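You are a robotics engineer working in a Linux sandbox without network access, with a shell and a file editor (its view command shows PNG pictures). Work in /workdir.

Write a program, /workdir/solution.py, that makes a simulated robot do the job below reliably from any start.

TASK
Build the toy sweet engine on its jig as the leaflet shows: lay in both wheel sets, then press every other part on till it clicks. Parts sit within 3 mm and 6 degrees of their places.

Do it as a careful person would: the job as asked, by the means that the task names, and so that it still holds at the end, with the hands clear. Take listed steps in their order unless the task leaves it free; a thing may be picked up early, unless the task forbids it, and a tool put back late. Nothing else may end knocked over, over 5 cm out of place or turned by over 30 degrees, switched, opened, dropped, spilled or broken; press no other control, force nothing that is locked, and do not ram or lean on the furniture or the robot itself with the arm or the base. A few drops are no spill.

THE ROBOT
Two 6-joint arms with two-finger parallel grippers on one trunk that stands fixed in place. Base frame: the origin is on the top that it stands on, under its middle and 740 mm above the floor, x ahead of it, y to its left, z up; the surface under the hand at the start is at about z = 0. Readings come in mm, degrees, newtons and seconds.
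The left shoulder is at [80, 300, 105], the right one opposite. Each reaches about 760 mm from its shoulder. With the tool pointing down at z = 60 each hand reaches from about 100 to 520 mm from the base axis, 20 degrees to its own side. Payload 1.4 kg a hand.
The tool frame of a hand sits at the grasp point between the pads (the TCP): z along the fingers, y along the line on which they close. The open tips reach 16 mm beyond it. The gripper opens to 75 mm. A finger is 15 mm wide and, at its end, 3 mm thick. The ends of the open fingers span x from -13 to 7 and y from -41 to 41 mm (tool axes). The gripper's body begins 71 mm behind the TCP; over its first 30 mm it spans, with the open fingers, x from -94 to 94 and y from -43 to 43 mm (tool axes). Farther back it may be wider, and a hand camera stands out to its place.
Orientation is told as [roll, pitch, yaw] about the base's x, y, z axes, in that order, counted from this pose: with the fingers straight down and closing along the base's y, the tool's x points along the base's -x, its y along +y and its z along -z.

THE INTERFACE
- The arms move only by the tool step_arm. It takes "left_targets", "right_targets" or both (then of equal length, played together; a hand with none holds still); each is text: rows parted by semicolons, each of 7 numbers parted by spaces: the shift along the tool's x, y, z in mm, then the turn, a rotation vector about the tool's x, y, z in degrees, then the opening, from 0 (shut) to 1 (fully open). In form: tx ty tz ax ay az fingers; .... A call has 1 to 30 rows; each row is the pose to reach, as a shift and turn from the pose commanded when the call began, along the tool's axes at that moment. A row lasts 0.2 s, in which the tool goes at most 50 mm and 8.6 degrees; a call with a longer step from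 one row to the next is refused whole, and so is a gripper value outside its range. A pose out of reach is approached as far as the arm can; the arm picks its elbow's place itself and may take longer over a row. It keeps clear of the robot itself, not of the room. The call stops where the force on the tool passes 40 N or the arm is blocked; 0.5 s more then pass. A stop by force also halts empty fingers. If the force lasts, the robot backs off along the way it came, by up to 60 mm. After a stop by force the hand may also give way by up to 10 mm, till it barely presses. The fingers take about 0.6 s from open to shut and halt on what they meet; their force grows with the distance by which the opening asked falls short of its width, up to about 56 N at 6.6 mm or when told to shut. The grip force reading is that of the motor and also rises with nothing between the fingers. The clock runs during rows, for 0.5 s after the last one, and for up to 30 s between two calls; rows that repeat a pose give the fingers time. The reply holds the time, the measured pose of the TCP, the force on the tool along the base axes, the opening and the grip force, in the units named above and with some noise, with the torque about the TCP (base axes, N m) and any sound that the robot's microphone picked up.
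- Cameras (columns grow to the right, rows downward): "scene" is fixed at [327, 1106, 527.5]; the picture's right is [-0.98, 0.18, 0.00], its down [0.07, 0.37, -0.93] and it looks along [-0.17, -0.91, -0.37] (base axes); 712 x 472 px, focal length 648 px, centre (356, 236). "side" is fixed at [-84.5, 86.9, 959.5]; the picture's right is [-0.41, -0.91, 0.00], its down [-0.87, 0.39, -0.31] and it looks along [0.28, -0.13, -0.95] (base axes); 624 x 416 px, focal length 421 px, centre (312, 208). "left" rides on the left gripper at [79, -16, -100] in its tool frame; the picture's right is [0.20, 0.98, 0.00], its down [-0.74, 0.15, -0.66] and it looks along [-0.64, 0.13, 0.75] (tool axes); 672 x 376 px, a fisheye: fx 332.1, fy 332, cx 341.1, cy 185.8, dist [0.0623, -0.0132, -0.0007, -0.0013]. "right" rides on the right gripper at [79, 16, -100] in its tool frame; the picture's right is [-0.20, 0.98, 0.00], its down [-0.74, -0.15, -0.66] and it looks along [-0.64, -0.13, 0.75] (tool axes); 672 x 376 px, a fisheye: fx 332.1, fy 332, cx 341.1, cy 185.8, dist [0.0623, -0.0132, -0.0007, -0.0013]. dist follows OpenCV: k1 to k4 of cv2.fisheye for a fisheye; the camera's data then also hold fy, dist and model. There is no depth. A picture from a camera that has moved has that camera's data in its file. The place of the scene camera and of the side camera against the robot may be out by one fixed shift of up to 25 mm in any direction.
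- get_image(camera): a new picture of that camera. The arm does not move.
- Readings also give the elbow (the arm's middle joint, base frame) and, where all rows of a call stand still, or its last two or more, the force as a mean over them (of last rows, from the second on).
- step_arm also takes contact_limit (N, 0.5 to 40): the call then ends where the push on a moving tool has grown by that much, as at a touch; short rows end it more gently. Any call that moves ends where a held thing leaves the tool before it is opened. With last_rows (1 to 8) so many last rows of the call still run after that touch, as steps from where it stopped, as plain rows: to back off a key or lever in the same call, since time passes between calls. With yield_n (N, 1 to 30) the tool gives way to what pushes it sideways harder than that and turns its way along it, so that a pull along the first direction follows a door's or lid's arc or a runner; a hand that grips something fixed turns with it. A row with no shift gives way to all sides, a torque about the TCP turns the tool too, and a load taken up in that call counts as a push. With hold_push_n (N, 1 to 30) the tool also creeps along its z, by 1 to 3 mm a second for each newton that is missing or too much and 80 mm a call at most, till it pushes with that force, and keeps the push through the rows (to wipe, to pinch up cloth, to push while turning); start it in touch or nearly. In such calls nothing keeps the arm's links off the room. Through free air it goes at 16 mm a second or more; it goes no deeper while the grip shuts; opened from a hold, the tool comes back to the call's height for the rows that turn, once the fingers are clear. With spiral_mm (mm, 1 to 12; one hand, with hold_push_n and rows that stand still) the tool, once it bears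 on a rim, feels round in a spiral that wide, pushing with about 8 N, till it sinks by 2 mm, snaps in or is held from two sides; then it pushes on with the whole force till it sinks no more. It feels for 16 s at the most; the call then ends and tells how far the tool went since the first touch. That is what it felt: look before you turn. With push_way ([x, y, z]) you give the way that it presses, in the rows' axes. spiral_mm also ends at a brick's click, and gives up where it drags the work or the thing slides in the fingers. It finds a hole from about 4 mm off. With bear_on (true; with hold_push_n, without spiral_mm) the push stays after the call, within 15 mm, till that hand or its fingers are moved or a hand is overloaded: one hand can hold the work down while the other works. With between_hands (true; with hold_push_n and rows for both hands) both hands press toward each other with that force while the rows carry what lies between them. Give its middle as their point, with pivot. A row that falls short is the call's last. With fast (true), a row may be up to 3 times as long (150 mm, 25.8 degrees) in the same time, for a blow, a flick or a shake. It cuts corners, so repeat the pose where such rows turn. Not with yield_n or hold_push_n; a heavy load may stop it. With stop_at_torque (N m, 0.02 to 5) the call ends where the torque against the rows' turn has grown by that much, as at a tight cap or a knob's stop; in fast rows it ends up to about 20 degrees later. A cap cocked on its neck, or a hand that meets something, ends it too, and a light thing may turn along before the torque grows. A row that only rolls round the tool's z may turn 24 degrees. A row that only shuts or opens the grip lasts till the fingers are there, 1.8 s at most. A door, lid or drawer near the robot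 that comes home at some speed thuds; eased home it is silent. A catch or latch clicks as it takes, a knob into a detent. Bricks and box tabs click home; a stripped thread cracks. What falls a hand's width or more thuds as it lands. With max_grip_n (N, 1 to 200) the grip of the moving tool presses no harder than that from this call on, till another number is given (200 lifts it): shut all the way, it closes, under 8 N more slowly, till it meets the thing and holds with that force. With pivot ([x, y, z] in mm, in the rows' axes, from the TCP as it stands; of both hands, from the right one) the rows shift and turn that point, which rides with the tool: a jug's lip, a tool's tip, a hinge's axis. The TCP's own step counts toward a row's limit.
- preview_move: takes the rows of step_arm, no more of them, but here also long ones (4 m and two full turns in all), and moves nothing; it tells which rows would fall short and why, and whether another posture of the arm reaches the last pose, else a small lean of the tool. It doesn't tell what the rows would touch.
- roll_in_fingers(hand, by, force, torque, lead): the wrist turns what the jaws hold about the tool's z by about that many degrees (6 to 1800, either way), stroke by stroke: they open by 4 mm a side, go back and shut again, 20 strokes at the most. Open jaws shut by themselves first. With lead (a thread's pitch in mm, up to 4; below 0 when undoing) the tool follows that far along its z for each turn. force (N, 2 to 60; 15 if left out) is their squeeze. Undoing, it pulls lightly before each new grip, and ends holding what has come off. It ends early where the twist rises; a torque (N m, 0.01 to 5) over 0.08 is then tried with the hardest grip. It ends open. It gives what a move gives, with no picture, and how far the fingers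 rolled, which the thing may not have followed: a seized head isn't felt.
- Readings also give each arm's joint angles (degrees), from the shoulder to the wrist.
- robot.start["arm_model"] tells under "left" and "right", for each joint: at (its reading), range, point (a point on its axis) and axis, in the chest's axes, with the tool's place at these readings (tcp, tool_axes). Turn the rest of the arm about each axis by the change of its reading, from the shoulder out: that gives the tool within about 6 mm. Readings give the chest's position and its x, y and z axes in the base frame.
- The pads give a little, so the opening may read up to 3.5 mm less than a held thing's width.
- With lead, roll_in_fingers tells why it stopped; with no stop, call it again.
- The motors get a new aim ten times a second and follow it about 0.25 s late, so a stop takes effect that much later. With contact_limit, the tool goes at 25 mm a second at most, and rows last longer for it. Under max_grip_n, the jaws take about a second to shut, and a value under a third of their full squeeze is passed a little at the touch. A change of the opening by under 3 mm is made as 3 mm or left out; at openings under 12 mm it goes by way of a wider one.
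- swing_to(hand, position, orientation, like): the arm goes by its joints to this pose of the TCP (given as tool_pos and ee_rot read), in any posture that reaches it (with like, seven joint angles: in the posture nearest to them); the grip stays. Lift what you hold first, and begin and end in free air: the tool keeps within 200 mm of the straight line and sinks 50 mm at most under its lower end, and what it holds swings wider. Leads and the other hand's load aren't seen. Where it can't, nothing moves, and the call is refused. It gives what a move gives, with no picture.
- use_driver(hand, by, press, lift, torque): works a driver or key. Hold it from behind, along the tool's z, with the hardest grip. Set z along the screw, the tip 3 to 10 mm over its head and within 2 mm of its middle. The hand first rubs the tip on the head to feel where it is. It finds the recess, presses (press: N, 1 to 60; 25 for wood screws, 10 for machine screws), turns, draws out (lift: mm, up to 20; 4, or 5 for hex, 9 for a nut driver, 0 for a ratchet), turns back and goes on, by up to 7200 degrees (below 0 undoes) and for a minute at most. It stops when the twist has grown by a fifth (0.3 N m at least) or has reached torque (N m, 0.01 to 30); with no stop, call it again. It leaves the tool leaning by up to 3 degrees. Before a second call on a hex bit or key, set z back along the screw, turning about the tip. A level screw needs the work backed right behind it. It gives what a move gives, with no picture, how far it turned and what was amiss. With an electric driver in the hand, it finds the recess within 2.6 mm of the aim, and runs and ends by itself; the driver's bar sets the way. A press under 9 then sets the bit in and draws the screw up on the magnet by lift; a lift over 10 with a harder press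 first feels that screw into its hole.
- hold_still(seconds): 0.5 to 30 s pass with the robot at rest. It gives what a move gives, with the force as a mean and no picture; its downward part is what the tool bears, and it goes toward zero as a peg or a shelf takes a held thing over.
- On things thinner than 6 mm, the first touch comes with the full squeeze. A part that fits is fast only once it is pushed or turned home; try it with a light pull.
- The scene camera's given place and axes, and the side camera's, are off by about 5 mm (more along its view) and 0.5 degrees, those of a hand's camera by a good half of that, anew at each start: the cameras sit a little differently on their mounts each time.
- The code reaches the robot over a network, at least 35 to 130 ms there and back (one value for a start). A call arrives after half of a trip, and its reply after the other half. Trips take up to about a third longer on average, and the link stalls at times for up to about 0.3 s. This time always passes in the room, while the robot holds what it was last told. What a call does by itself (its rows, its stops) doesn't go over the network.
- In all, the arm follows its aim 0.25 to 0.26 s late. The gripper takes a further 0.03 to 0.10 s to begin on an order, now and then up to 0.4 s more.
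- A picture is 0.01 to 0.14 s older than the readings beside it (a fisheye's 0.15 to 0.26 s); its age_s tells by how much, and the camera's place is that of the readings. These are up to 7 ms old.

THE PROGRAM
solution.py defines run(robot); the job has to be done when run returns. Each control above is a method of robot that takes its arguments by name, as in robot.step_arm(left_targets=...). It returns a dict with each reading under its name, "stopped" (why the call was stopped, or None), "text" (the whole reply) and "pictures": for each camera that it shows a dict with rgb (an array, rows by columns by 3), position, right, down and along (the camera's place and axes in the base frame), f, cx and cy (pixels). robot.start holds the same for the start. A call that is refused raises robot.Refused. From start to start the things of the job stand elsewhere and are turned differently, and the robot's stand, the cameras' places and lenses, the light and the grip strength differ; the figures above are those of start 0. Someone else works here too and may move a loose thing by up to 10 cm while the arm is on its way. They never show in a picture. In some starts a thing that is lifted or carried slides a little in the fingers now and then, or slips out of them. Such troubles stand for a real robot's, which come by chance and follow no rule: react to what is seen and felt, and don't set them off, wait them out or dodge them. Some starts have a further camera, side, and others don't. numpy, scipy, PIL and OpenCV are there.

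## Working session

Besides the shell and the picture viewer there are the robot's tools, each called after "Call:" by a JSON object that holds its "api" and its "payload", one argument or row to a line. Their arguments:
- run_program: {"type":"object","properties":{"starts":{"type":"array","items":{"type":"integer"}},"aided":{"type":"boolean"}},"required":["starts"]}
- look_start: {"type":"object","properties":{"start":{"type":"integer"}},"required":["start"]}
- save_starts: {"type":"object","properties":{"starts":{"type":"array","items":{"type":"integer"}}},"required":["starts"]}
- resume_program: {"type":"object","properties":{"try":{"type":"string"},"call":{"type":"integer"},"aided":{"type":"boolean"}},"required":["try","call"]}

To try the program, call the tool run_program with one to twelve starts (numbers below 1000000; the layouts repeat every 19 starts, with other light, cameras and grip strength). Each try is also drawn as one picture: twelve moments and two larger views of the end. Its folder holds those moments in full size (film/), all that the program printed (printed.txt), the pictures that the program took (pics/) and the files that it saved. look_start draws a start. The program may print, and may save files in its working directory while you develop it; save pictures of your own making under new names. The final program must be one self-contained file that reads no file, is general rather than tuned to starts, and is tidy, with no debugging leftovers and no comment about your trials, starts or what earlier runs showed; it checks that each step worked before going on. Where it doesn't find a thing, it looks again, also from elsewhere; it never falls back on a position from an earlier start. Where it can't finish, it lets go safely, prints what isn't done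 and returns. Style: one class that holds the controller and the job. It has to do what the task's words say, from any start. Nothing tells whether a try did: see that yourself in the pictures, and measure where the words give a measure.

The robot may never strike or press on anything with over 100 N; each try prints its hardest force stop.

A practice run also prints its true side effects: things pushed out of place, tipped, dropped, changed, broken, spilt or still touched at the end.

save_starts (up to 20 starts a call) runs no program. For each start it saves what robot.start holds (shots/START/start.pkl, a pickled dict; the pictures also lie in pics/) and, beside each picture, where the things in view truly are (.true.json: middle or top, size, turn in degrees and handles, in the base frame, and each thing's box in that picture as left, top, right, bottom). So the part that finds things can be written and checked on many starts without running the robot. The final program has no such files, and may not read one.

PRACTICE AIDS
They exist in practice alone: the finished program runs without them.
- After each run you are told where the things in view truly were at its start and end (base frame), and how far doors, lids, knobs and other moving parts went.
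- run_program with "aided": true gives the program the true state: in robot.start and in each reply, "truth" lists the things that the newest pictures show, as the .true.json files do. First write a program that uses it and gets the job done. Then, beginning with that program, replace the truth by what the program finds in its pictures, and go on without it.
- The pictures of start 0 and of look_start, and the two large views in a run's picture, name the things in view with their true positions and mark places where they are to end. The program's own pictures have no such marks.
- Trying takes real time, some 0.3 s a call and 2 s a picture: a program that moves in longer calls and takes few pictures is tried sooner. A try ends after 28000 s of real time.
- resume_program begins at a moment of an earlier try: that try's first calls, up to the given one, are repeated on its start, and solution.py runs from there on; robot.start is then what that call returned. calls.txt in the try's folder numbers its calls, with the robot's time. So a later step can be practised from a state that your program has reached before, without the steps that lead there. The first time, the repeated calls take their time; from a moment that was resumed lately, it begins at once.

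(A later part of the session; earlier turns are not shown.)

```bash
cd /workdir && cat src/d_space.py src/e_belief.py
```

```text
# ---------------------------------------------------------------- free space and holds

MAP_CORNER, MAP_CELL, MAP_SIZE = np.array([-160.0, -720.0]), 2.0, (420, 720)
VOXEL_LEVELS = np.r_[3, 10:100:10, 100:281:20]
VOXELS = lattice(MAP_CORNER[0] + 5 + 10 * np.arange(MAP_SIZE[0] // 5), MAP_CORNER[1] + 5 + 10 * np.arange(MAP_SIZE[1] // 5), VOXEL_LEVELS)
# The robot's own mast and the feet of its arms, with their heights.
OWN_BODY = [disc(BLACK, "z", (0, 0), 50, (0, 60))[1], disc(BLACK, "z", (0, 0), 32, (0, 140))[1], lattice((-160, -25), (-20, 20), (0, 900)),
            *[disc(BLACK, "z", (60, 300 * s), 55, (0, 160))[1] for s in BOTH],
            *[lattice((15, 105), (200 * s, 400 * s), (0, 22)) for s in BOTH]]
LEAFLET_SLOPE = 2.3
FINGER_MARGINS, BODY_MARGINS = (2, 4, 8, 14), (6, 12, 20, 32)
CROWDING = np.array([1000, 3, 1, 0.3, 0])


def map_cells(points):
    return ((points[..., :2] - MAP_CORNER) / MAP_CELL).astype(int).clip(0, np.array(MAP_SIZE) - 1)


def ceilings(heights, solids):
    """For each margin, the height above which a point keeps that margin from everything on the table."""
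    heights = np.kron(heights, np.ones((5, 5))).astype(np.float32)
    for corners in sorted(solids, key=lambda c: c[:, 2].max()):
        layer = np.zeros_like(heights)
        outline_cells = np.rint(((corners[:, 1::-1] - MAP_CORNER[::-1]) / MAP_CELL - 0.5) * 16).astype(np.int32)
        cv2.fillConvexPoly(layer, cv2.convexHull(outline_cells), float(corners[:, 2].max()), shift=4)
        heights = np.maximum(heights, layer)
    heights[heights <= 0] = -100
    grown, reached = {}, 0
    for margin in sorted(FINGER_MARGINS + BODY_MARGINS):
        size = 2 * round((margin - reached) / MAP_CELL) + 1
        heights, reached = cv2.dilate(heights, cv2.getStructuringElement(cv2.MORPH_ELLIPSE, (size, size))), margin
        grown[margin] = heights + margin
    return grown


def crowding(space, poses, points, margins):
    """What it costs to have these points of the hand so near to other things."""
    costs = []
    for start in range(0, len(poses), 4000):
        placed = carry(poses[start:start + 4000], points)
        cells = map_cells(placed)
        cells = cells[..., 0] * MAP_SIZE[1] + cells[..., 1]
        costs.append(CROWDING[sum((placed[..., 2] > space[margin].take(cells)).all(1) for margin in margins)])
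    return np.concatenate(costs) if costs else np.zeros(0)


def holds_of(kind):
    """All ways to hold a part: the tool's pose in the part's frame, the width held and the opening for it."""
    holds = []
    for rank, (axis, width, height, depth) in enumerate(kind.grips):
        for yaw in (0, 180) if axis == "y" else (90, 270):
            for tilt in range(-180, 180, 5):
                pose = shift(z=height) @ turn("z", yaw) @ turn("y", tilt) @ DOWN @ shift(-1, 0, depth - 16)
                holds.append(Record(pose=pose, width=width, gap=min(width + 16, 75), rank=rank))
    return holds


def tilt_of(tool):
    return np.degrees(np.arccos(np.clip(-tool[..., 2, 2], -1, 1)))


def setting_down(kind, face, hold):
    """The part's pose when a hold leaves it on a face, how far it then leans, and the cost of being so near the table."""
    tool = face @ hold.pose
    if abs(tool[2, 1]) > 0.05 or tilt_of(tool) > 62:
        return None
    fingers, body = hand_points(hold.gap)
    for lean in (0, 4, 8, 12):
        pose = tool @ turn("y", lean * np.sign(-tool[2, 0])) @ inv(hold.pose)
        pose = shift(*-carry(pose, kind.shape.centre)[:2], -carry(pose, kind.shape.corners)[:, 2].min()) @ pose
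        room = carry(pose @ hold.pose, body)[:, 2].min()
        if room > 8 and carry(pose @ hold.pose, fingers)[:, 2].min() > 1.2:
            return Record(pose=pose, lean=lean, cost=0.15 * lean + 0.1 * max(0, 18 - room) + 0.01 * tilt_of(tool))
    return None


def symmetries(kind, pose):
    """Turns of a part that change nothing about how it stands."""
    return turn("z", np.arange(0, 360, 360 // kind.order) if abs(pose[2, 2]) > 0.95 else np.zeros(1))


# ---------------------------------------------------------------- the controller

# Spreads of a pose (three shifts, three turns), in the axes of what it rests on.
ANYWHERE = (25, 25, 0.3, 0.3, 0.3, 20)
NUDGED = (3, 3, 0.3, 0.3, 0.3, 6)
IN_THE_JIG = (0.5, 0.7, 0.3, 0.1, 0.1, 0.6)
IN_THE_FINGERS = (0.3, 0.1, 0.3, 0.5, 1, 0.5)
GRIP = 30
SEATED = (0.25, 0.25, 0.3, 0.3, 0.2, 0.3)
MODEL_ERROR = np.square([0.12, 0.12, 0.12, 0.15, 0.15, 0.15])
BELIEVED = 0.5
PULSE_SCATTER = np.array([0.06, 0.22, 0.22, 0.12, 0.18, 0.12])
REGRASP_COST = 4


class EngineBuilder:
    """Keeps the estimate of arms and parts, moves the arms and does the job."""

    def __init__(self, robot):
        self.robot = robot
        ends = np.cumsum([36] * len(HANDS) + [6] * len(SHAPES))
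        self.block = {name: slice(end - (36 if name in HANDS else 6), end) for name, end in zip([*HANDS, *SHAPES], ends)}
        means, spreads = (np.concatenate(column) for column in zip(*ARM_ERRORS.values()))
        self.state = np.r_[means, means, np.zeros(6 * len(SHAPES))]
        self.covariance = np.diag(np.r_[spreads, spreads, np.ones(6 * len(SHAPES))] ** 2)
        self.things, self.arms, self.views = {}, {}, []
        self.votes = np.zeros((3, len(VOXELS)), bool)
        for hand in HANDS:
            tool = self.tool_reading(robot.start, hand)
            q = backward(inv(shoulder(hand)) @ tool)
            self.arms[hand] = Record(q=q, aim=q, lag=np.zeros(6), friction=FRICTION.copy(), opening=1.0, table=None,
                                     gap=robot.start[hand + "_finger_gap"],
                                     mount=inv(tool) @ camera_pose(robot.start["pictures"][hand]))

    # ------------------------------------------------------------ where things are

    @staticmethod
    def tool_reading(reply, hand):
        roll, pitch, yaw = reply[hand + "_ee_rot"]
        return shift(*reply[hand + "_tool_pos"]) @ turn("z", yaw) @ turn("y", pitch) @ turn("x", roll) @ DOWN

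    def errors(self, hand, state=None):
        values = (self.state if state is None else state)[..., self.block[hand]]
        return Record(**{name: values[..., 6 * k:6 * k + 6] for k, name in enumerate(ARM_ERRORS)})

    def tool(self, hand, state=None, q=None):
        """The tool's true pose at the present or at given joint readings."""
        arm, error = self.arms[hand], self.errors(hand, state)
        q = arm.q if q is None else q
        true = q + error.offset + error.flex * gravity_torque(q) + error.play * arm.lag + error.wander
        return shoulder(hand) @ twist(error.stand) @ forward(true)

    def camera(self, hand, state=None):
        return self.tool(hand, state) @ self.arms[hand].mount @ twist(self.errors(hand, state).camera)

    def joints_for(self, hand, tool):
        """The joint readings at which the tool truly has a pose; for many poses, without the arm's flex."""
        error = self.errors(hand)
        q = backward(inv(shoulder(hand) @ twist(error.stand)) @ tool) - error.offset
        if tool.ndim == 2:
            q = q - error.play * self.arms[hand].lag - error.wander
            q = q - error.flex * gravity_torque(q)
        return q

    def frame(self, name, state=None):
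        """The pose of a thing, a hand, a finger (hand, side) or the table (None)."""
        state = self.state if state is None else state
        if name is None:
            return np.eye(4)
        if name in HANDS:
            return self.tool(name, state)
        if isinstance(name, tuple):
            return self.tool(name[0], state) @ shift(y=name[1] * self.arms[name[0]].gap / 2)
        thing = self.things[name]
        return self.frame(thing.parent, state) @ thing.anchor @ twist(state[..., self.block[name]]) @ thing.rest

    def place(self, name, parent, local, spread, face=0):
        """Starts the estimate of a thing afresh, at a pose relative to what it rests on."""
        anchor, block = shift(*carry(local, SHAPES[name].centre)), self.block[name]
        self.things[name] = Record(parent=parent, anchor=anchor, rest=inv(anchor) @ local, face=face, merit=BELIEVED, doubts=0)
        self.state[block], self.covariance[block], self.covariance[:, block] = 0, 0, 0
        self.loosen(name, spread)

    def loosen(self, name, spread):
        self.covariance[self.block[name], self.block[name]] += np.diag(np.square(spread))

    def probes(self):
        """The state, followed by copies that each differ a little in one entry."""
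        return self.state + 1e-3 * np.eye(len(self.state) + 1, len(self.state), -1)

    def hand_over(self, name, parent, spread):
        """Lets a thing ride on another parent from now on, keeping what is known of it."""
        probes, block, face = self.probes(), self.block[name], self.things[name].face
        local = inv(self.frame(parent, probes)) @ self.frame(name, probes)
        covariance = self.covariance.copy()
        self.place(name, parent, local[0], spread, face)
        jacobian, thing = np.eye(len(self.state)), self.things[name]
        jacobian[block] = untwist(inv(thing.anchor) @ local[1:] @ inv(thing.rest)).T / 1e-3
        self.covariance = jacobian @ covariance @ jacobian.T
        self.loosen(name, spread)

    def note_joints(self, hand, q, passed=()):
        """Takes in new joint readings: the links trail in their play, and the small errors wander."""
        arm, first = self.arms[hand], self.block[hand].start + 6 * list(ARM_ERRORS).index("wander")
        link = arm.q + PLAY * arm.lag
        for motor in [*passed, q]:
            link = np.clip(link, motor - PLAY, motor + PLAY)
        lag, kept, block = (link - q) / PLAY, np.exp(-np.abs(q - arm.q) / 6), slice(first, first + 6)
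        self.state[block] *= kept
        self.covariance[block] *= kept[:, None]
        self.covariance[:, block] *= kept
        fresh = np.square(ARM_ERRORS["wander"][1]) * (1 - kept ** 2) + (0.15 * PLAY * (lag - arm.lag)) ** 2
        self.covariance[block, block] += np.diag(fresh)
        arm.q, arm.lag = q, lag

    # ------------------------------------------------------------ seeing

    def sight(self, hand, names):
        """Things as (shape, pose in the hand's camera), and how their poses change with the state."""
        probes = self.probes()
        eye, items, rows = inv(self.camera(hand, probes)), [], []
        for name in names:
            model, poses = FINGERS[name[1]] if isinstance(name, tuple) else SHAPES[name], eye @ self.frame(name, probes)
            items.append((model, poses[0]))
            centred = poses @ shift(*model.centre)
            rows.append(untwist(inv(centred[0]) @ centred[1:]).T / 1e-3)
        return items, np.vstack(rows)

    def scenery(self, hand, without=()):
        """All that is known, as items in the hand's camera."""
        eye = inv(self.camera(hand))
        items = [(SHAPES[name], eye @ self.frame(name)) for name, thing in self.things.items()
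                 if name not in without and not thing.doubts]
        items += [(FINGERS[side], eye @ self.frame((hand, side))) for side in BOTH if (hand, side) not in without]
        return items + [(RAIL, eye @ self.tool(hand))]

    def fit(self, view, names, reach=None, without=()):
        """Fits things to a picture without believing it yet."""
        items, jacobian = self.sight(view.hand, names)
        spread = jacobian @ self.covariance @ jacobian.T + np.diag(np.tile(MODEL_ERROR, len(names)))
        if reach is None:
            sizes = np.sqrt(np.diag(spread)).reshape(-1, 2, 3).max(2)
            reach = max(2.5 * view.lens["f"] * (size[0] + np.radians(size[1]) * model.radius) / norm(carry(pose, model.centre))
                        for size, (model, pose) in zip(sizes, items))
        others = self.scenery(view.hand, [*names, *without])
        items, fits = align(view, items, others, spread, reach)
        for k, ((model, pose), fit) in enumerate(zip(items, fits)):
            patch = window_round(view, carry(pose, model.centre), 1.15 * model.radius)
            fit.overlap, fit.shown = overlap(patch, items[k], cast(items[:k] + items[k + 1:] + others, patch.rays))
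            fit.pose, fit.merit = pose, fit.overlap * np.sqrt(fit.found)
        return dict(zip(names, fits))

    def absorb(self, hand, fits):
        """The filter's update with fitted poses."""
        prior, noise = self.state.copy(), np.diag(np.tile(MODEL_ERROR, len(fits)))
        information = block_diag(*[fit.information for fit in fits.values()])
        gradient = np.concatenate([fit.gradient for fit in fits.values()])
        for _ in range(3):
            items, jacobian = self.sight(hand, list(fits))
            apart = np.concatenate([untwist(shift(*-model.centre) @ inv(fit.pose) @ pose @ shift(*model.centre))
                                    for fit, (model, pose) in zip(fits.values(), items)]) + jacobian @ (prior - self.state)
            spread = jacobian @ self.covariance @ jacobian.T + noise
            gain = self.covariance @ jacobian.T @ inv(np.eye(len(noise)) + information @ spread)
            self.state = prior + gain @ (gradient - information @ apart)
        self.covariance -= gain @ information @ jacobian @ self.covariance
        self.covariance = (self.covariance + self.covariance.T) / 2

    def track(self, view):
        """Updates the known things in view; gives the fits of all that were tried."""
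        eye, names = inv(self.camera(view.hand)), []
        for name in self.things:
            middle = carry(eye @ self.frame(name), SHAPES[name].centre)
            distance = norm(middle)
            margin = view.lens["f"] * SHAPES[name].radius / distance * 0.6
            if distance < 520 and middle[2] > 0 and np.all(np.abs(project(view.lens, middle) - view.size / 2) < view.size / 2 + margin):
                names.append(name)
        if not names:
            return {}
        fits = self.fit(view, names)
        good = [name for name, fit in fits.items() if fit.merit > 0.4 and fit.length > 8]
        if good:
            self.absorb(view.hand, fits if len(good) == len(names) else self.fit(view, good))
        for name, fit in fits.items():
            thing = self.things[name]
            if fit.shown > 0.55 and fit.length > 12:
                thing.doubts = 0 if name in good else thing.doubts + 1
                thing.merit += 0.5 * (fit.merit - thing.merit)
        return fits

    def guess(self, name, face, pose):
        """Assumes a thing at a pose on the table; the chassis brings its jig along."""
        self.place(name, None, pose, ANYWHERE, face)
        if name == "chassis":
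            self.place("jig", "chassis", np.eye(4), IN_THE_JIG)
        return [name, "jig"] if name == "chassis" else [name]

    def spot(self, view, name, tracked, around=None):
        """Searches a picture for a thing, and believes a find that fits better than the present estimate."""
        kind, camera, own = KINDS[name], self.camera(view.hand), [name, "jig"] if name == "chassis" else [name]
        others = self.scenery(view.hand, own)
        hidden = silhouettes(view, [item for item in others if item[0] is not JIG], 3)
        saved, best = (self.state, self.covariance, self.things), None
        for direction in colour_seeds(view, camera, kind, hidden):
            if around is not None and norm(on_level(camera, direction, 10)[:2] - around[:2]) > 150:
                continue
            candidates = rough_poses(view, camera, kind, direction, others)
            for rough, face, pose in candidates:
                if rough < max(0.35, 0.75 * candidates[0][0]):
                    break
                self.state, self.covariance, self.things = (copy.copy(entry) for entry in saved)
                fits = self.fit(view, self.guess(name, face, pose), 14 if kind.shape.radius > 50 else 8)
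                merit = np.mean([fit.merit for fit in fits.values()])
                if fits[name].shown > 0.6 and merit > BELIEVED and (best is None or merit > best.merit):
                    best = Record(merit=merit, face=face, pose=pose, fits=fits)
        self.state, self.covariance, self.things = saved
        if best is None:
            return
        old = self.things.get(name)
        if old is not None:
            fit = tracked.get(name)
            if best.merit < (fit.merit if fit is not None and fit.shown > 0.55 else old.merit * (old.doubts == 0)) + 0.04:
                return
        if old is None or old.parent is not None or not self.recognise(view, name, best):
            self.guess(name, best.face, best.pose)
            self.absorb(view.hand, best.fits)
        self.things[name].merit, self.things[name].doubts = best.merit, 0

    def recognise(self, view, name, find):
        """Takes a find as a sighting of the unmoved thing if the present uncertainty allows that."""
        (item,), jacobian = self.sight(view.hand, [name])
        spread = jacobian @ self.covariance @ jacobian.T + np.diag([1.0, 1, 1, 9, 9, 9])
        centre = shift(*SHAPES[name].centre)
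        for symmetry in symmetries(KINDS[name], self.frame(name)):
            apart = untwist(inv(item[1] @ symmetry @ centre) @ find.fits[name].pose @ centre)
            if find.face == self.things[name].face and apart @ inv(spread) @ apart < 20:
                self.things[name].rest = self.things[name].rest @ symmetry
                self.absorb(view.hand, find.fits)
                return True
        return False

    def look(self, hand, wanted=(), around=None, fingers=False):
        """Takes a picture with a hand's camera, follows the known things and searches for the wanted ones."""
        arm, picture = self.arms[hand], self.robot.get_image(camera=hand)["pictures"][hand]
        self.note_joints(hand, backward(inv(shoulder(hand)) @ camera_pose(picture) @ inv(arm.mount)))
        view = prepare(picture, arm.table)
        view.hand, arm.table = hand, view.table
        if fingers:
            self.absorb(hand, self.fit(view, [(hand, side) for side in BOTH]))
        view.fits = self.track(view)
        for name in wanted:
            self.spot(view, name, view.fits, around)
        return view

    def carve(self, view):
        """Space through which the bare table shows is free; other unexplained pixels speak for an obstacle."""
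        points = carry(inv(self.camera(view.hand)), VOXELS)
        rows = np.flatnonzero(points[:, 2] > 20)
        pixels = np.rint(project(view.lens, points[rows])).astype(int)
        inside = (pixels >= 0).all(1) & (pixels < view.size).all(1)
        rows, (u, v) = rows[inside], pixels[inside].T
        scenery, size = self.scenery(view.hand), 5 * view.lens["f"] / norm(points[rows], axis=1)
        own, known = silhouettes(view, scenery[-3:], 12), silhouettes(view, scenery[:-3], 10)
        bare = (view.labels == TABLE) & ~own
        depth = [cv2.distanceTransform(mask.astype(np.uint8), cv2.DIST_L2, 3)[v, u] for mask in (bare, bare | known, bare | known | own)]
        self.votes[:, rows] |= [depth[0] > size, (depth[1] > size) & ~own[v, u], depth[2] < size]

    def free_space(self, without=()):
        """The ceilings over all that stands on the table, but for the named and the held things."""
        free, explained, blocked = self.votes.reshape(3, MAP_SIZE[0] // 5, MAP_SIZE[1] // 5, -1)
        free = free | (explained & ~blocked)
        heights = np.where(free.any(2), VOXEL_LEVELS[free.argmax(2)] - 3, VOXEL_LEVELS[-1]).astype(np.float32)
        x, y = np.moveaxis(VOXELS.reshape(*free.shape, 3)[:, :, 0, :2], -1, 0)
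        heights[(x < 90) | ((x < 150) & (np.abs(np.abs(y) - 300) < 130)) | (np.hypot(x, y) < 125)] = 0
        heights *= binary_opening(heights > 0, np.ones((2, 2)))
        leaflet = np.cumprod(heights[::-1] > 0, 0)[::-1]
        heights = np.where(leaflet, np.minimum(heights, 10 * LEAFLET_SLOPE * leaflet.cumsum(0)), heights)
        solids = [carry(self.frame(name), corners) for name, thing in self.things.items()
                  if name not in without and thing.parent not in HANDS for corners in SHAPES[name].solids]
        return ceilings(heights, OWN_BODY + solids)
```

```bash
cd /workdir && cat src/f_motion.py src/g_plan.py src/h_job.py
```

```text
    # ------------------------------------------------------------ moving

    def rows(self, hand, aims):
        """Rows that take the commanded pose through joint postures."""
        arm = self.arms[hand]
        steps = untwist(inv(forward(arm.aim)) @ forward(np.array(aims)))
        for before, step in zip(steps[:, 3:], steps[1:, 3:]):
            if norm(step - before) > 180:
                step *= 1 - 360 / norm(step)
        return ";".join(" ".join(f"{value:.3f}" for value in (*step, arm.opening)) for step in steps)

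    @staticmethod
    def subdivide(start, postures, length, angle):
        """Postures along straight lines in joint space, no farther apart than given."""
        path = []
        for q in postures:
            step = untwist(inv(forward(start)) @ forward(start + (q - start) * 0.05)) * 20
            count = int(max(norm(step[:3]) / length, norm(step[3:]) / angle)) + 1
            path += list(start + (q - start) * (np.arange(count)[:, None] + 1) / count)
            start = q
        return path

    def send(self, hand, aims, loaded=False, **options):
        """Commands postures, one row each. Unless the hand is loaded, the readings then correct the
        estimate of the joints' friction and of where the command stands."""
        arm, aims = self.arms[hand], self.subdivide(self.arms[hand].aim, aims, 36, 7)
        while True:
            batch, aims = aims[:25], aims[25:]
            reply = self.robot.step_arm(**{hand + "_targets": self.rows(hand, batch)}, **options)
            q, passed = backward(inv(shoulder(hand)) @ self.tool_reading(reply, hand)), [arm.q]
            reply["cut"] = bool(reply["stopped"]) or any("reach" in key for key in reply)
            for aim in batch:
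                passed.append(np.clip(passed[-1], aim - arm.friction, aim + arm.friction))
            if reply["cut"] or "hold_push_n" in options:
                arm.aim, passed = q, []
            elif loaded:
                arm.aim, passed = batch[-1], []
            else:
                moved, surplus = passed[-1] - arm.q, q - passed[-1]
                arm.aim = batch[-1] + surplus - 0.5 * np.clip(surplus, -0.4, 0.4)
                arm.friction = np.clip(arm.friction - 0.1 * (np.abs(moved) > 2) * np.sign(moved) * np.clip(surplus, -0.4, 0.4),
                                       0.4 * FRICTION, 2 * FRICTION)
                passed = [p + surplus for p in passed[1:] if np.abs(moved).max() > 2]
            arm.gap = reply[hand + "_finger_gap"]
            self.note_joints(hand, q, passed)
            if reply["cut"] or not aims:
                return reply

    def glide(self, hand, postures, speed=30, **options):
        """Moves through postures at so many mm a row, commanding each joint ahead by its friction."""
        arm = self.arms[hand]
        path = np.array(self.subdivide(arm.q, postures, speed, speed / 5))
        lead, aims = np.clip((arm.aim - arm.q) / arm.friction, -1, 1), []
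        for q, step in zip(path, np.diff(path, axis=0, prepend=[arm.q])):
            lead = np.clip(lead + step / 0.12, -1, 1)
            aims.append(q + arm.friction * lead)
        return self.send(hand, aims + aims[-1:], **options)

    def set_gap(self, hand, gap, **options):
        self.arms[hand].opening = float(np.clip(gap / 75, 0, 1))
        return self.send(hand, [self.arms[hand].aim] * 2, loaded=True, **options)

    def allowed(self, hand, postures):
        """Whether the robot would follow these postures; it knows its own body best."""
        path = self.subdivide(self.arms[hand].aim, postures, 50, 12)
        path = [path[k] for k in np.unique(np.linspace(0, len(path) - 1, 28).round().astype(int))]
        try:
            return "fall short" not in self.robot.preview_move(**{hand + "_targets": self.rows(hand, path)})["text"]
        except self.robot.Refused:
            return False

    def held(self, hand):
        return [name for name, thing in self.things.items() if thing.parent == hand]

    def travel(self, hand, goal, space=None, then=()):
        """Goes to a posture over everything on the table; the postures to follow must be allowed too."""
        arm, error = self.arms[hand], self.errors(hand)
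        space, stand = space or self.free_space(), shoulder(hand) @ twist(error.stand)
        points = np.vstack([*hand_points(max(arm.gap, 75 * arm.opening)),
                            *[carry(inv(self.tool(hand)) @ self.frame(name), SHAPES[name].points[::25]) for name in self.held(hand)]])
        ends, routes = np.array([arm.q, goal]), []
        heights = (stand @ forward(ends))[:, 2, 3]
        for level, inward in [(level, inward) for level in (0, 70, 100, 135, 175, 230) for inward in (0, 70)]:
            vias = raised(ends, np.maximum(level - heights, 0), inward * (norm(forward(ends)[:, :2, 3], axis=1) > 270))
            route = [*vias.clip(JOINT_LOW + 1, JOINT_HIGH - 1), goal]
            poses = stand @ forward(np.array(self.subdivide(arm.q, route, 12, 4)) + error.offset)
            hazard = crowding(space, poses, points, BODY_MARGINS) + 1000 * (carry(poses, points)[..., 2].min(1) < 5)
            away = np.min([norm(poses[:, :2, 3] - poses[k, :2, 3], axis=1) for k in (0, -1)], 0) > 12
            routes.append((np.where(away, hazard, np.minimum(hazard, 3)).sum() + 0.12 * len(poses), route))
        for cost, route in sorted(routes, key=lambda entry: entry[0])[:3]:
            if cost < 1000 and self.allowed(hand, [*route, *then]):
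                return not self.glide(hand, route)["cut"]
        return False

    def park(self, hand):
        posture = np.array([25 * SIDE[hand], -25, 85, 85, 0, 0.0])
        if np.abs(self.arms[hand].q - posture).max() > 6 and not self.travel(hand, posture):
            self.glide(hand, [raised(self.arms[hand].q, np.array(120.0), 40).clip(JOINT_LOW + 1, JOINT_HIGH - 1), posture], 20)

    def settle(self, hand, target, weights, tolerance, tries=6):
        """Brings the tool to target(), error weighted in the table's axes, with short pulses on as few joints as will do."""
        arm, boost = self.arms[hand], np.zeros(6)
        for attempt in range(tries + 1):
            tool, goal = self.tool(hand), target()
            level = shift(*goal[:3, 3])
            error = untwist(inv(level) @ goal @ inv(tool) @ level) * weights
            if norm(error) < tolerance or attempt == tries:
                break
            jacobian = np.array([untwist(inv(level) @ self.tool(hand, q=arm.q + step) @ inv(tool) @ level)
                                 for step in 0.01 * np.eye(6)]).T / 0.01 * np.array(weights)[:, None]
            scatter = (norm(jacobian, axis=0) * PULSE_SCATTER) ** 2
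            options = []
            for chosen in lattice(*[(0, 1)] * 6)[1:]:
                step = np.linalg.solve((jacobian * chosen).T @ (jacobian * chosen) + 0.01 * np.eye(6), (jacobian * chosen).T @ error)
                options.append((norm(error - jacobian @ step) ** 2 + scatter @ chosen, step))
            step = min(options, key=lambda entry: entry[0])[1]
            way, before = np.sign(step) * (np.abs(step) > 0.01), arm.q
            step = step + self.errors(hand).play * (arm.lag + way) * np.abs(way) * (np.abs(step) > 0.15)
            centre = arm.q + step
            self.send(hand, [centre + way * (arm.friction + boost)] * 2 + [centre])
            boost = np.where((way != 0) & ((arm.q - before) * way < 0.4 * np.abs(step)), boost + 0.1, 0)
        return norm(error)

    # ------------------------------------------------------------ planning

    def pose_costs(self, hand, tools, gap, space):
        """What it costs to have the tool at these poses, by the room for the hand and for the joints."""
        q = self.joints_for(hand, tools)
        room, costs = slack(q), np.full(len(tools), np.inf)
        rows = np.flatnonzero((room > 4) & (norm(forward(q)[:, :2, 3], axis=1) > 140))
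        fingers, body = hand_points(gap)
        costs[rows] = (2 * np.exp((4 - room[rows]) / 5) + crowding(space, tools[rows], fingers, FINGER_MARGINS)
                       + crowding(space, tools[rows], body, BODY_MARGINS))
        return np.where(costs < 1000, costs, np.inf)

    def staging_spots(self, radius, space):
        """Places on the table where a part has room, the roomiest first and none close to another."""
        spots = lattice(np.arange(130, 421, 10), np.arange(-520, 361, 10))
        bare = (space[FINGER_MARGINS[0]] < 0).astype(np.uint8)
        room = MAP_CELL * cv2.distanceTransform(bare, cv2.DIST_L2, 3)[tuple(map_cells(spots).T)]
        chosen = []
        for k in np.argsort(-room):
            if room[k] > radius + 12 and all(norm(spots[k] - spots[j]) > 42 for j in chosen):
                chosen.append(k)
        return spots[chosen], 1.5 * np.exp((radius + 12 - room[chosen]) / 15)

    def plan(self, name, avoid):
        """The first move of the cheapest way to the seat: a hand, a hold, and where that takes the part.

        Each hold is a node; holds are linked by the poses on the table at which one leaves the part and
        another takes it. avoid lists (hand, tool pose) that have not worked."""
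        kind, thing, space = PARTS[name], self.things[name], self.free_space([name])
        holds, start = holds_of(kind), self.frame(name)
        faces = sorted({0, thing.face} | ({1} if kind.faces[thing.face][2, 2] < -0.9 else set()))
        rests = {face: [setting_down(kind, kind.faces[face], hold) for hold in holds] for face in faces}

        def costs(hand, poses, hold):
            tools = poses @ hold.pose
            result = self.pose_costs(hand, tools, hold.gap, space)
            for bad in [pose for who, pose in avoid if who == hand]:
                result += 6 * ((norm(tools[:, :3, 3] - bad[:3, 3], axis=1) < 30) & (tools[:, :3, 0] @ bad[:3, 0] > 0.95))
            return result

        nodes = [(hand, k) for hand in HANDS for k in range(len(holds))]
        starts, seats = start @ symmetries(kind, start), self.frame(kind.base) @ kind.seat @ symmetries(kind, np.eye(4))
        taking, finishing = np.full((len(nodes), len(starts)), np.inf), np.full((len(nodes), len(seats)), np.inf)
        for row, (hand, k) in enumerate(nodes):
            rest, tilt = rests[thing.face][k], tilt_of(holds[k].pose)
            if rest and not rest.lean:
                taking[row] = rest.cost + costs(hand, starts, holds[k])
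            if tilt < 41:
                finishing[row] = 0.08 * tilt + holds[k].rank + costs(hand, seats, holds[k])
        onward, goals = finishing.min(1), [(None, seats[k]) for k in finishing.argmin(1)]
        if (taking.min(1) + onward).min() > REGRASP_COST:
            spots, crowded = self.staging_spots(kind.shape.radius, space)
            places = (shift(*spots.T)[:, None] @ turn("z", np.arange(0, 360, 15))).reshape(-1, 4, 4)
            stages = {face: np.full((len(nodes), len(places)), np.inf, np.float32) for face in faces}
            for face in faces:
                for row, (hand, k) in enumerate(nodes):
                    turning = sum(rests[other][k] is not None for other in faces) > 1
                    if rests[face][k] and (turning or k % 3 == 0 or np.isfinite(onward[row])):
                        stages[face][row] = (rests[face][k].cost + np.repeat(crowded, 24) / 2
                                             + costs(hand, places @ rests[face][k].pose, holds[k]))
            for face in faces * 4:
                level = np.array([rests[face][k] is not None and not rests[face][k].lean for _, k in nodes])
                remaining = (stages[face][level] + onward[level, None]).min(0, initial=np.inf)
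                order = len(symmetries(kind, kind.faces[face]))
                remaining = np.tile(remaining.reshape(len(spots), order, 24 // order).min(1), order).ravel()
                totals = stages[face] + remaining + REGRASP_COST
                for row in np.flatnonzero(totals.min(1, initial=np.inf) < onward):
                    best = totals[row].argmin()
                    onward[row], goals[row] = totals[row, best], (face, places[best] @ rests[face][nodes[row][1]].pose)
        totals = taking + onward[:, None]
        if not np.isfinite(totals.min()):
            return None
        row, variant = np.unravel_index(totals.argmin(), totals.shape)
        thing.rest = thing.rest @ inv(start) @ starts[variant]
        return Record(hand=nodes[row][0], hold=holds[nodes[row][1]], face=goals[row][0], pose=goals[row][1], cost=totals.min())

    def viewpoints(self, hand, target, distance, space):
        """Postures that show a point well, each with its cost and the camera's bearing."""
        mount = self.arms[hand].mount
        sight = np.array([-np.sin(np.radians(24)), -mount[1, 3] / distance, np.cos(np.radians(24))])
        yaw, pitch, roll = lattice(np.arange(0, 360, 15), (-30, -15, 0, 15), (-25, 0, 25)).T
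        tools = shift(*target) @ turn("z", yaw) @ turn("y", pitch) @ turn("x", roll) @ DOWN @ shift(*-(mount[:3, 3] + distance * sight))
        costs = self.pose_costs(hand, tools, 75, space) + 0.02 * tilt_of(tools) + crowding(space, tools, hand_points(75)[0], BODY_MARGINS)
        return self.joints_for(hand, tools), costs, yaw

    def inspect(self, hand, target, count, wanted=(), distance=200, until=lambda: False):
        """Looks at a point from several sides; gives the number of pictures taken."""
        self.park(HANDS[1 - HANDS.index(hand)])
        space, taken = self.free_space(), 0
        postures, costs, bearings = self.viewpoints(hand, target, distance, space)
        costs += 0.004 * np.abs(postures - self.arms[hand].q).max(1)
        for _ in range(count + 2):
            best = costs.argmin()
            if taken == count or costs[best] > 100 or (taken and until()):
                break
            if self.travel(hand, postures[best], space):
                self.carve(self.look(hand, wanted, target))
                taken += 1
            costs += 4 * np.exp(-((bearings - bearings[best] + 180) % 360 - 180) ** 2 / 50 ** 2)
        return taken

    def survey(self):
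        """Sweeps both cameras over the table from high up, finds the parts and maps what else stands there."""
        sweeps = []
        for hand in HANDS:
            arm, side = self.arms[hand], SIDE[hand]
            self.park(HANDS[1 - HANDS.index(hand)])
            self.park(hand)
            arm.opening = 0.1
            for azimuth in (-60, -35, -10, 15, 45, 75, 105):
                posture = np.array([side * azimuth, -12, 97, 84, side * 27, -side * 88])
                if self.allowed(hand, [posture]) and not self.glide(hand, [posture])["cut"]:
                    wanted = [name for name in KINDS if name not in self.things or self.things[name].parent is None]
                    sweeps.append((self.look(hand, sorted(wanted, key=lambda name: name in self.things)), copy.copy(arm)))
            self.glide(hand, [np.array([25 * side, -25, 85, 85, 0, 0.0])])
        return sweeps

    def map_table(self, sweeps):
        """Carves the free space anew from earlier pictures, with the calibration as it now stands."""
        arms, self.votes[:] = dict(self.arms), False
        for view, arm in sweeps:
            self.arms[view.hand] = arm
            self.carve(view)
        self.arms = arms

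    # ------------------------------------------------------------ the job

    def begin(self):
        """Calibrates the cameras against the fingers, surveys the table and calibrates the arms at the jig."""
        for hand in HANDS:
            self.look(hand, fingers=True)
            self.glide(hand, [raised(self.arms[hand].q, np.array(50.0), 90), np.array([25 * SIDE[hand], -25, 85, 85, 0, 0.0])])
        sweeps = self.survey()
        self.map_table(sweeps)
        return sweeps

    def in_hand(self, hand, name):
        return inv(self.tool(hand)) @ self.frame(name)

    def above(self, hand, tool, height):
        return raised(self.joints_for(hand, tool), np.array(float(height)))

    def lower(self, hand, tool, height=0.0, speed=6):
        """Goes straight down to a height over a pose of the tool."""
        start = self.tool(hand)[2, 3] - tool[2, 3]
        return self.glide(hand, [self.above(hand, tool, h) for h in np.linspace(start, height, 4)], speed)

    def lift(self, hand, height, speed=8):
        q = self.arms[hand].q
        return self.glide(hand, [raised(q, np.array(h)) for h in np.linspace(0, height, 4)[1:]], speed)

    def take(self, name, move):
        """Picks a part up from the table as planned; gives what went wrong, if anything."""
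        hand, hold, arm, model = move.hand, move.hold, self.arms[move.hand], SHAPES[name]
        self.park(HANDS[1 - HANDS.index(hand)])
        planned = self.frame(name) @ hold.pose
        depth = carry(self.frame(name), model.corners)[:, 2].max() - carry(planned, hand_points(hold.gap)[0])[:, 2].min()
        arm.opening = hold.gap / 75
        if not self.travel(hand, self.above(hand, planned, depth + 20), then=[self.joints_for(hand, planned)]):
            return "out of reach"
        self.look(hand, [name], planned[:3, 3])
        apart = untwist(inv(planned) @ self.frame(name) @ hold.pose)
        if self.things[name].doubts or norm(apart[:3]) > 10 or norm(apart[3:]) > 10:
            return "not as expected"
        self.lower(hand, self.frame(name) @ hold.pose, 1)
        self.settle(hand, lambda: self.frame(name) @ hold.pose, (1, 1, 1, 0.3, 0.3, 0.3), 1.0)
        self.set_gap(hand, 0, max_grip_n=GRIP)
        self.loosen(name, NUDGED)
        self.look(hand, fingers=True)
        self.hand_over(name, hand, IN_THE_FINGERS)
        self.lift(hand, 30)
        self.look(hand)
        return None

    def sink(self, hand, depth):
        """Lowers the tool with the shoulder alone, which leaves the other joints as they are."""
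        arm = self.arms[hand]
        aim = arm.aim.copy()
        aim[1] = arm.q[1] + arm.friction[1] + np.degrees(depth / (norm(forward(arm.q)[:2, 3]) - 20))
        return self.send(hand, list(np.linspace(arm.aim, aim, 4)[1:]), loaded=True)

    def put(self, name, move):
        """Sets the held part down on the table."""
        hand, kind = move.hand, PARTS[name]

        def target(height=0):
            return shift(z=height) @ move.pose @ inv(self.in_hand(hand, name))

        if not self.travel(hand, self.above(hand, target(), 25), then=[self.joints_for(hand, target())]):
            return "out of reach"
        self.look(hand)
        self.lower(hand, target(), 4)
        self.settle(hand, lambda: target(3), (0.2, 0.2, 0.5, 1, 1, 0.3), 1.0)
        for _ in range(4):
            height = carry(self.frame(name), kind.shape.corners)[:, 2].min()
            self.sink(hand, height + 1.5)
            if height - carry(self.frame(name), kind.shape.corners)[:, 2].min() < 0.5:
                break
        resting = self.frame(name) @ inv(setting_down(kind, kind.faces[move.face], move.hold).pose)
        resting = shift(*resting[:2, 3]) @ turn("z", untwist(resting)[5]) @ kind.faces[move.face]
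        self.send(hand, [self.arms[hand].q], loaded=True)
        self.set_gap(hand, move.hold.gap)
        self.place(name, None, resting, NUDGED, move.face)
        self.lift(hand, 55)
        self.look(hand, [name], resting[:3, 3])
        return None


def run(robot):
    EngineBuilder(robot).begin()
```

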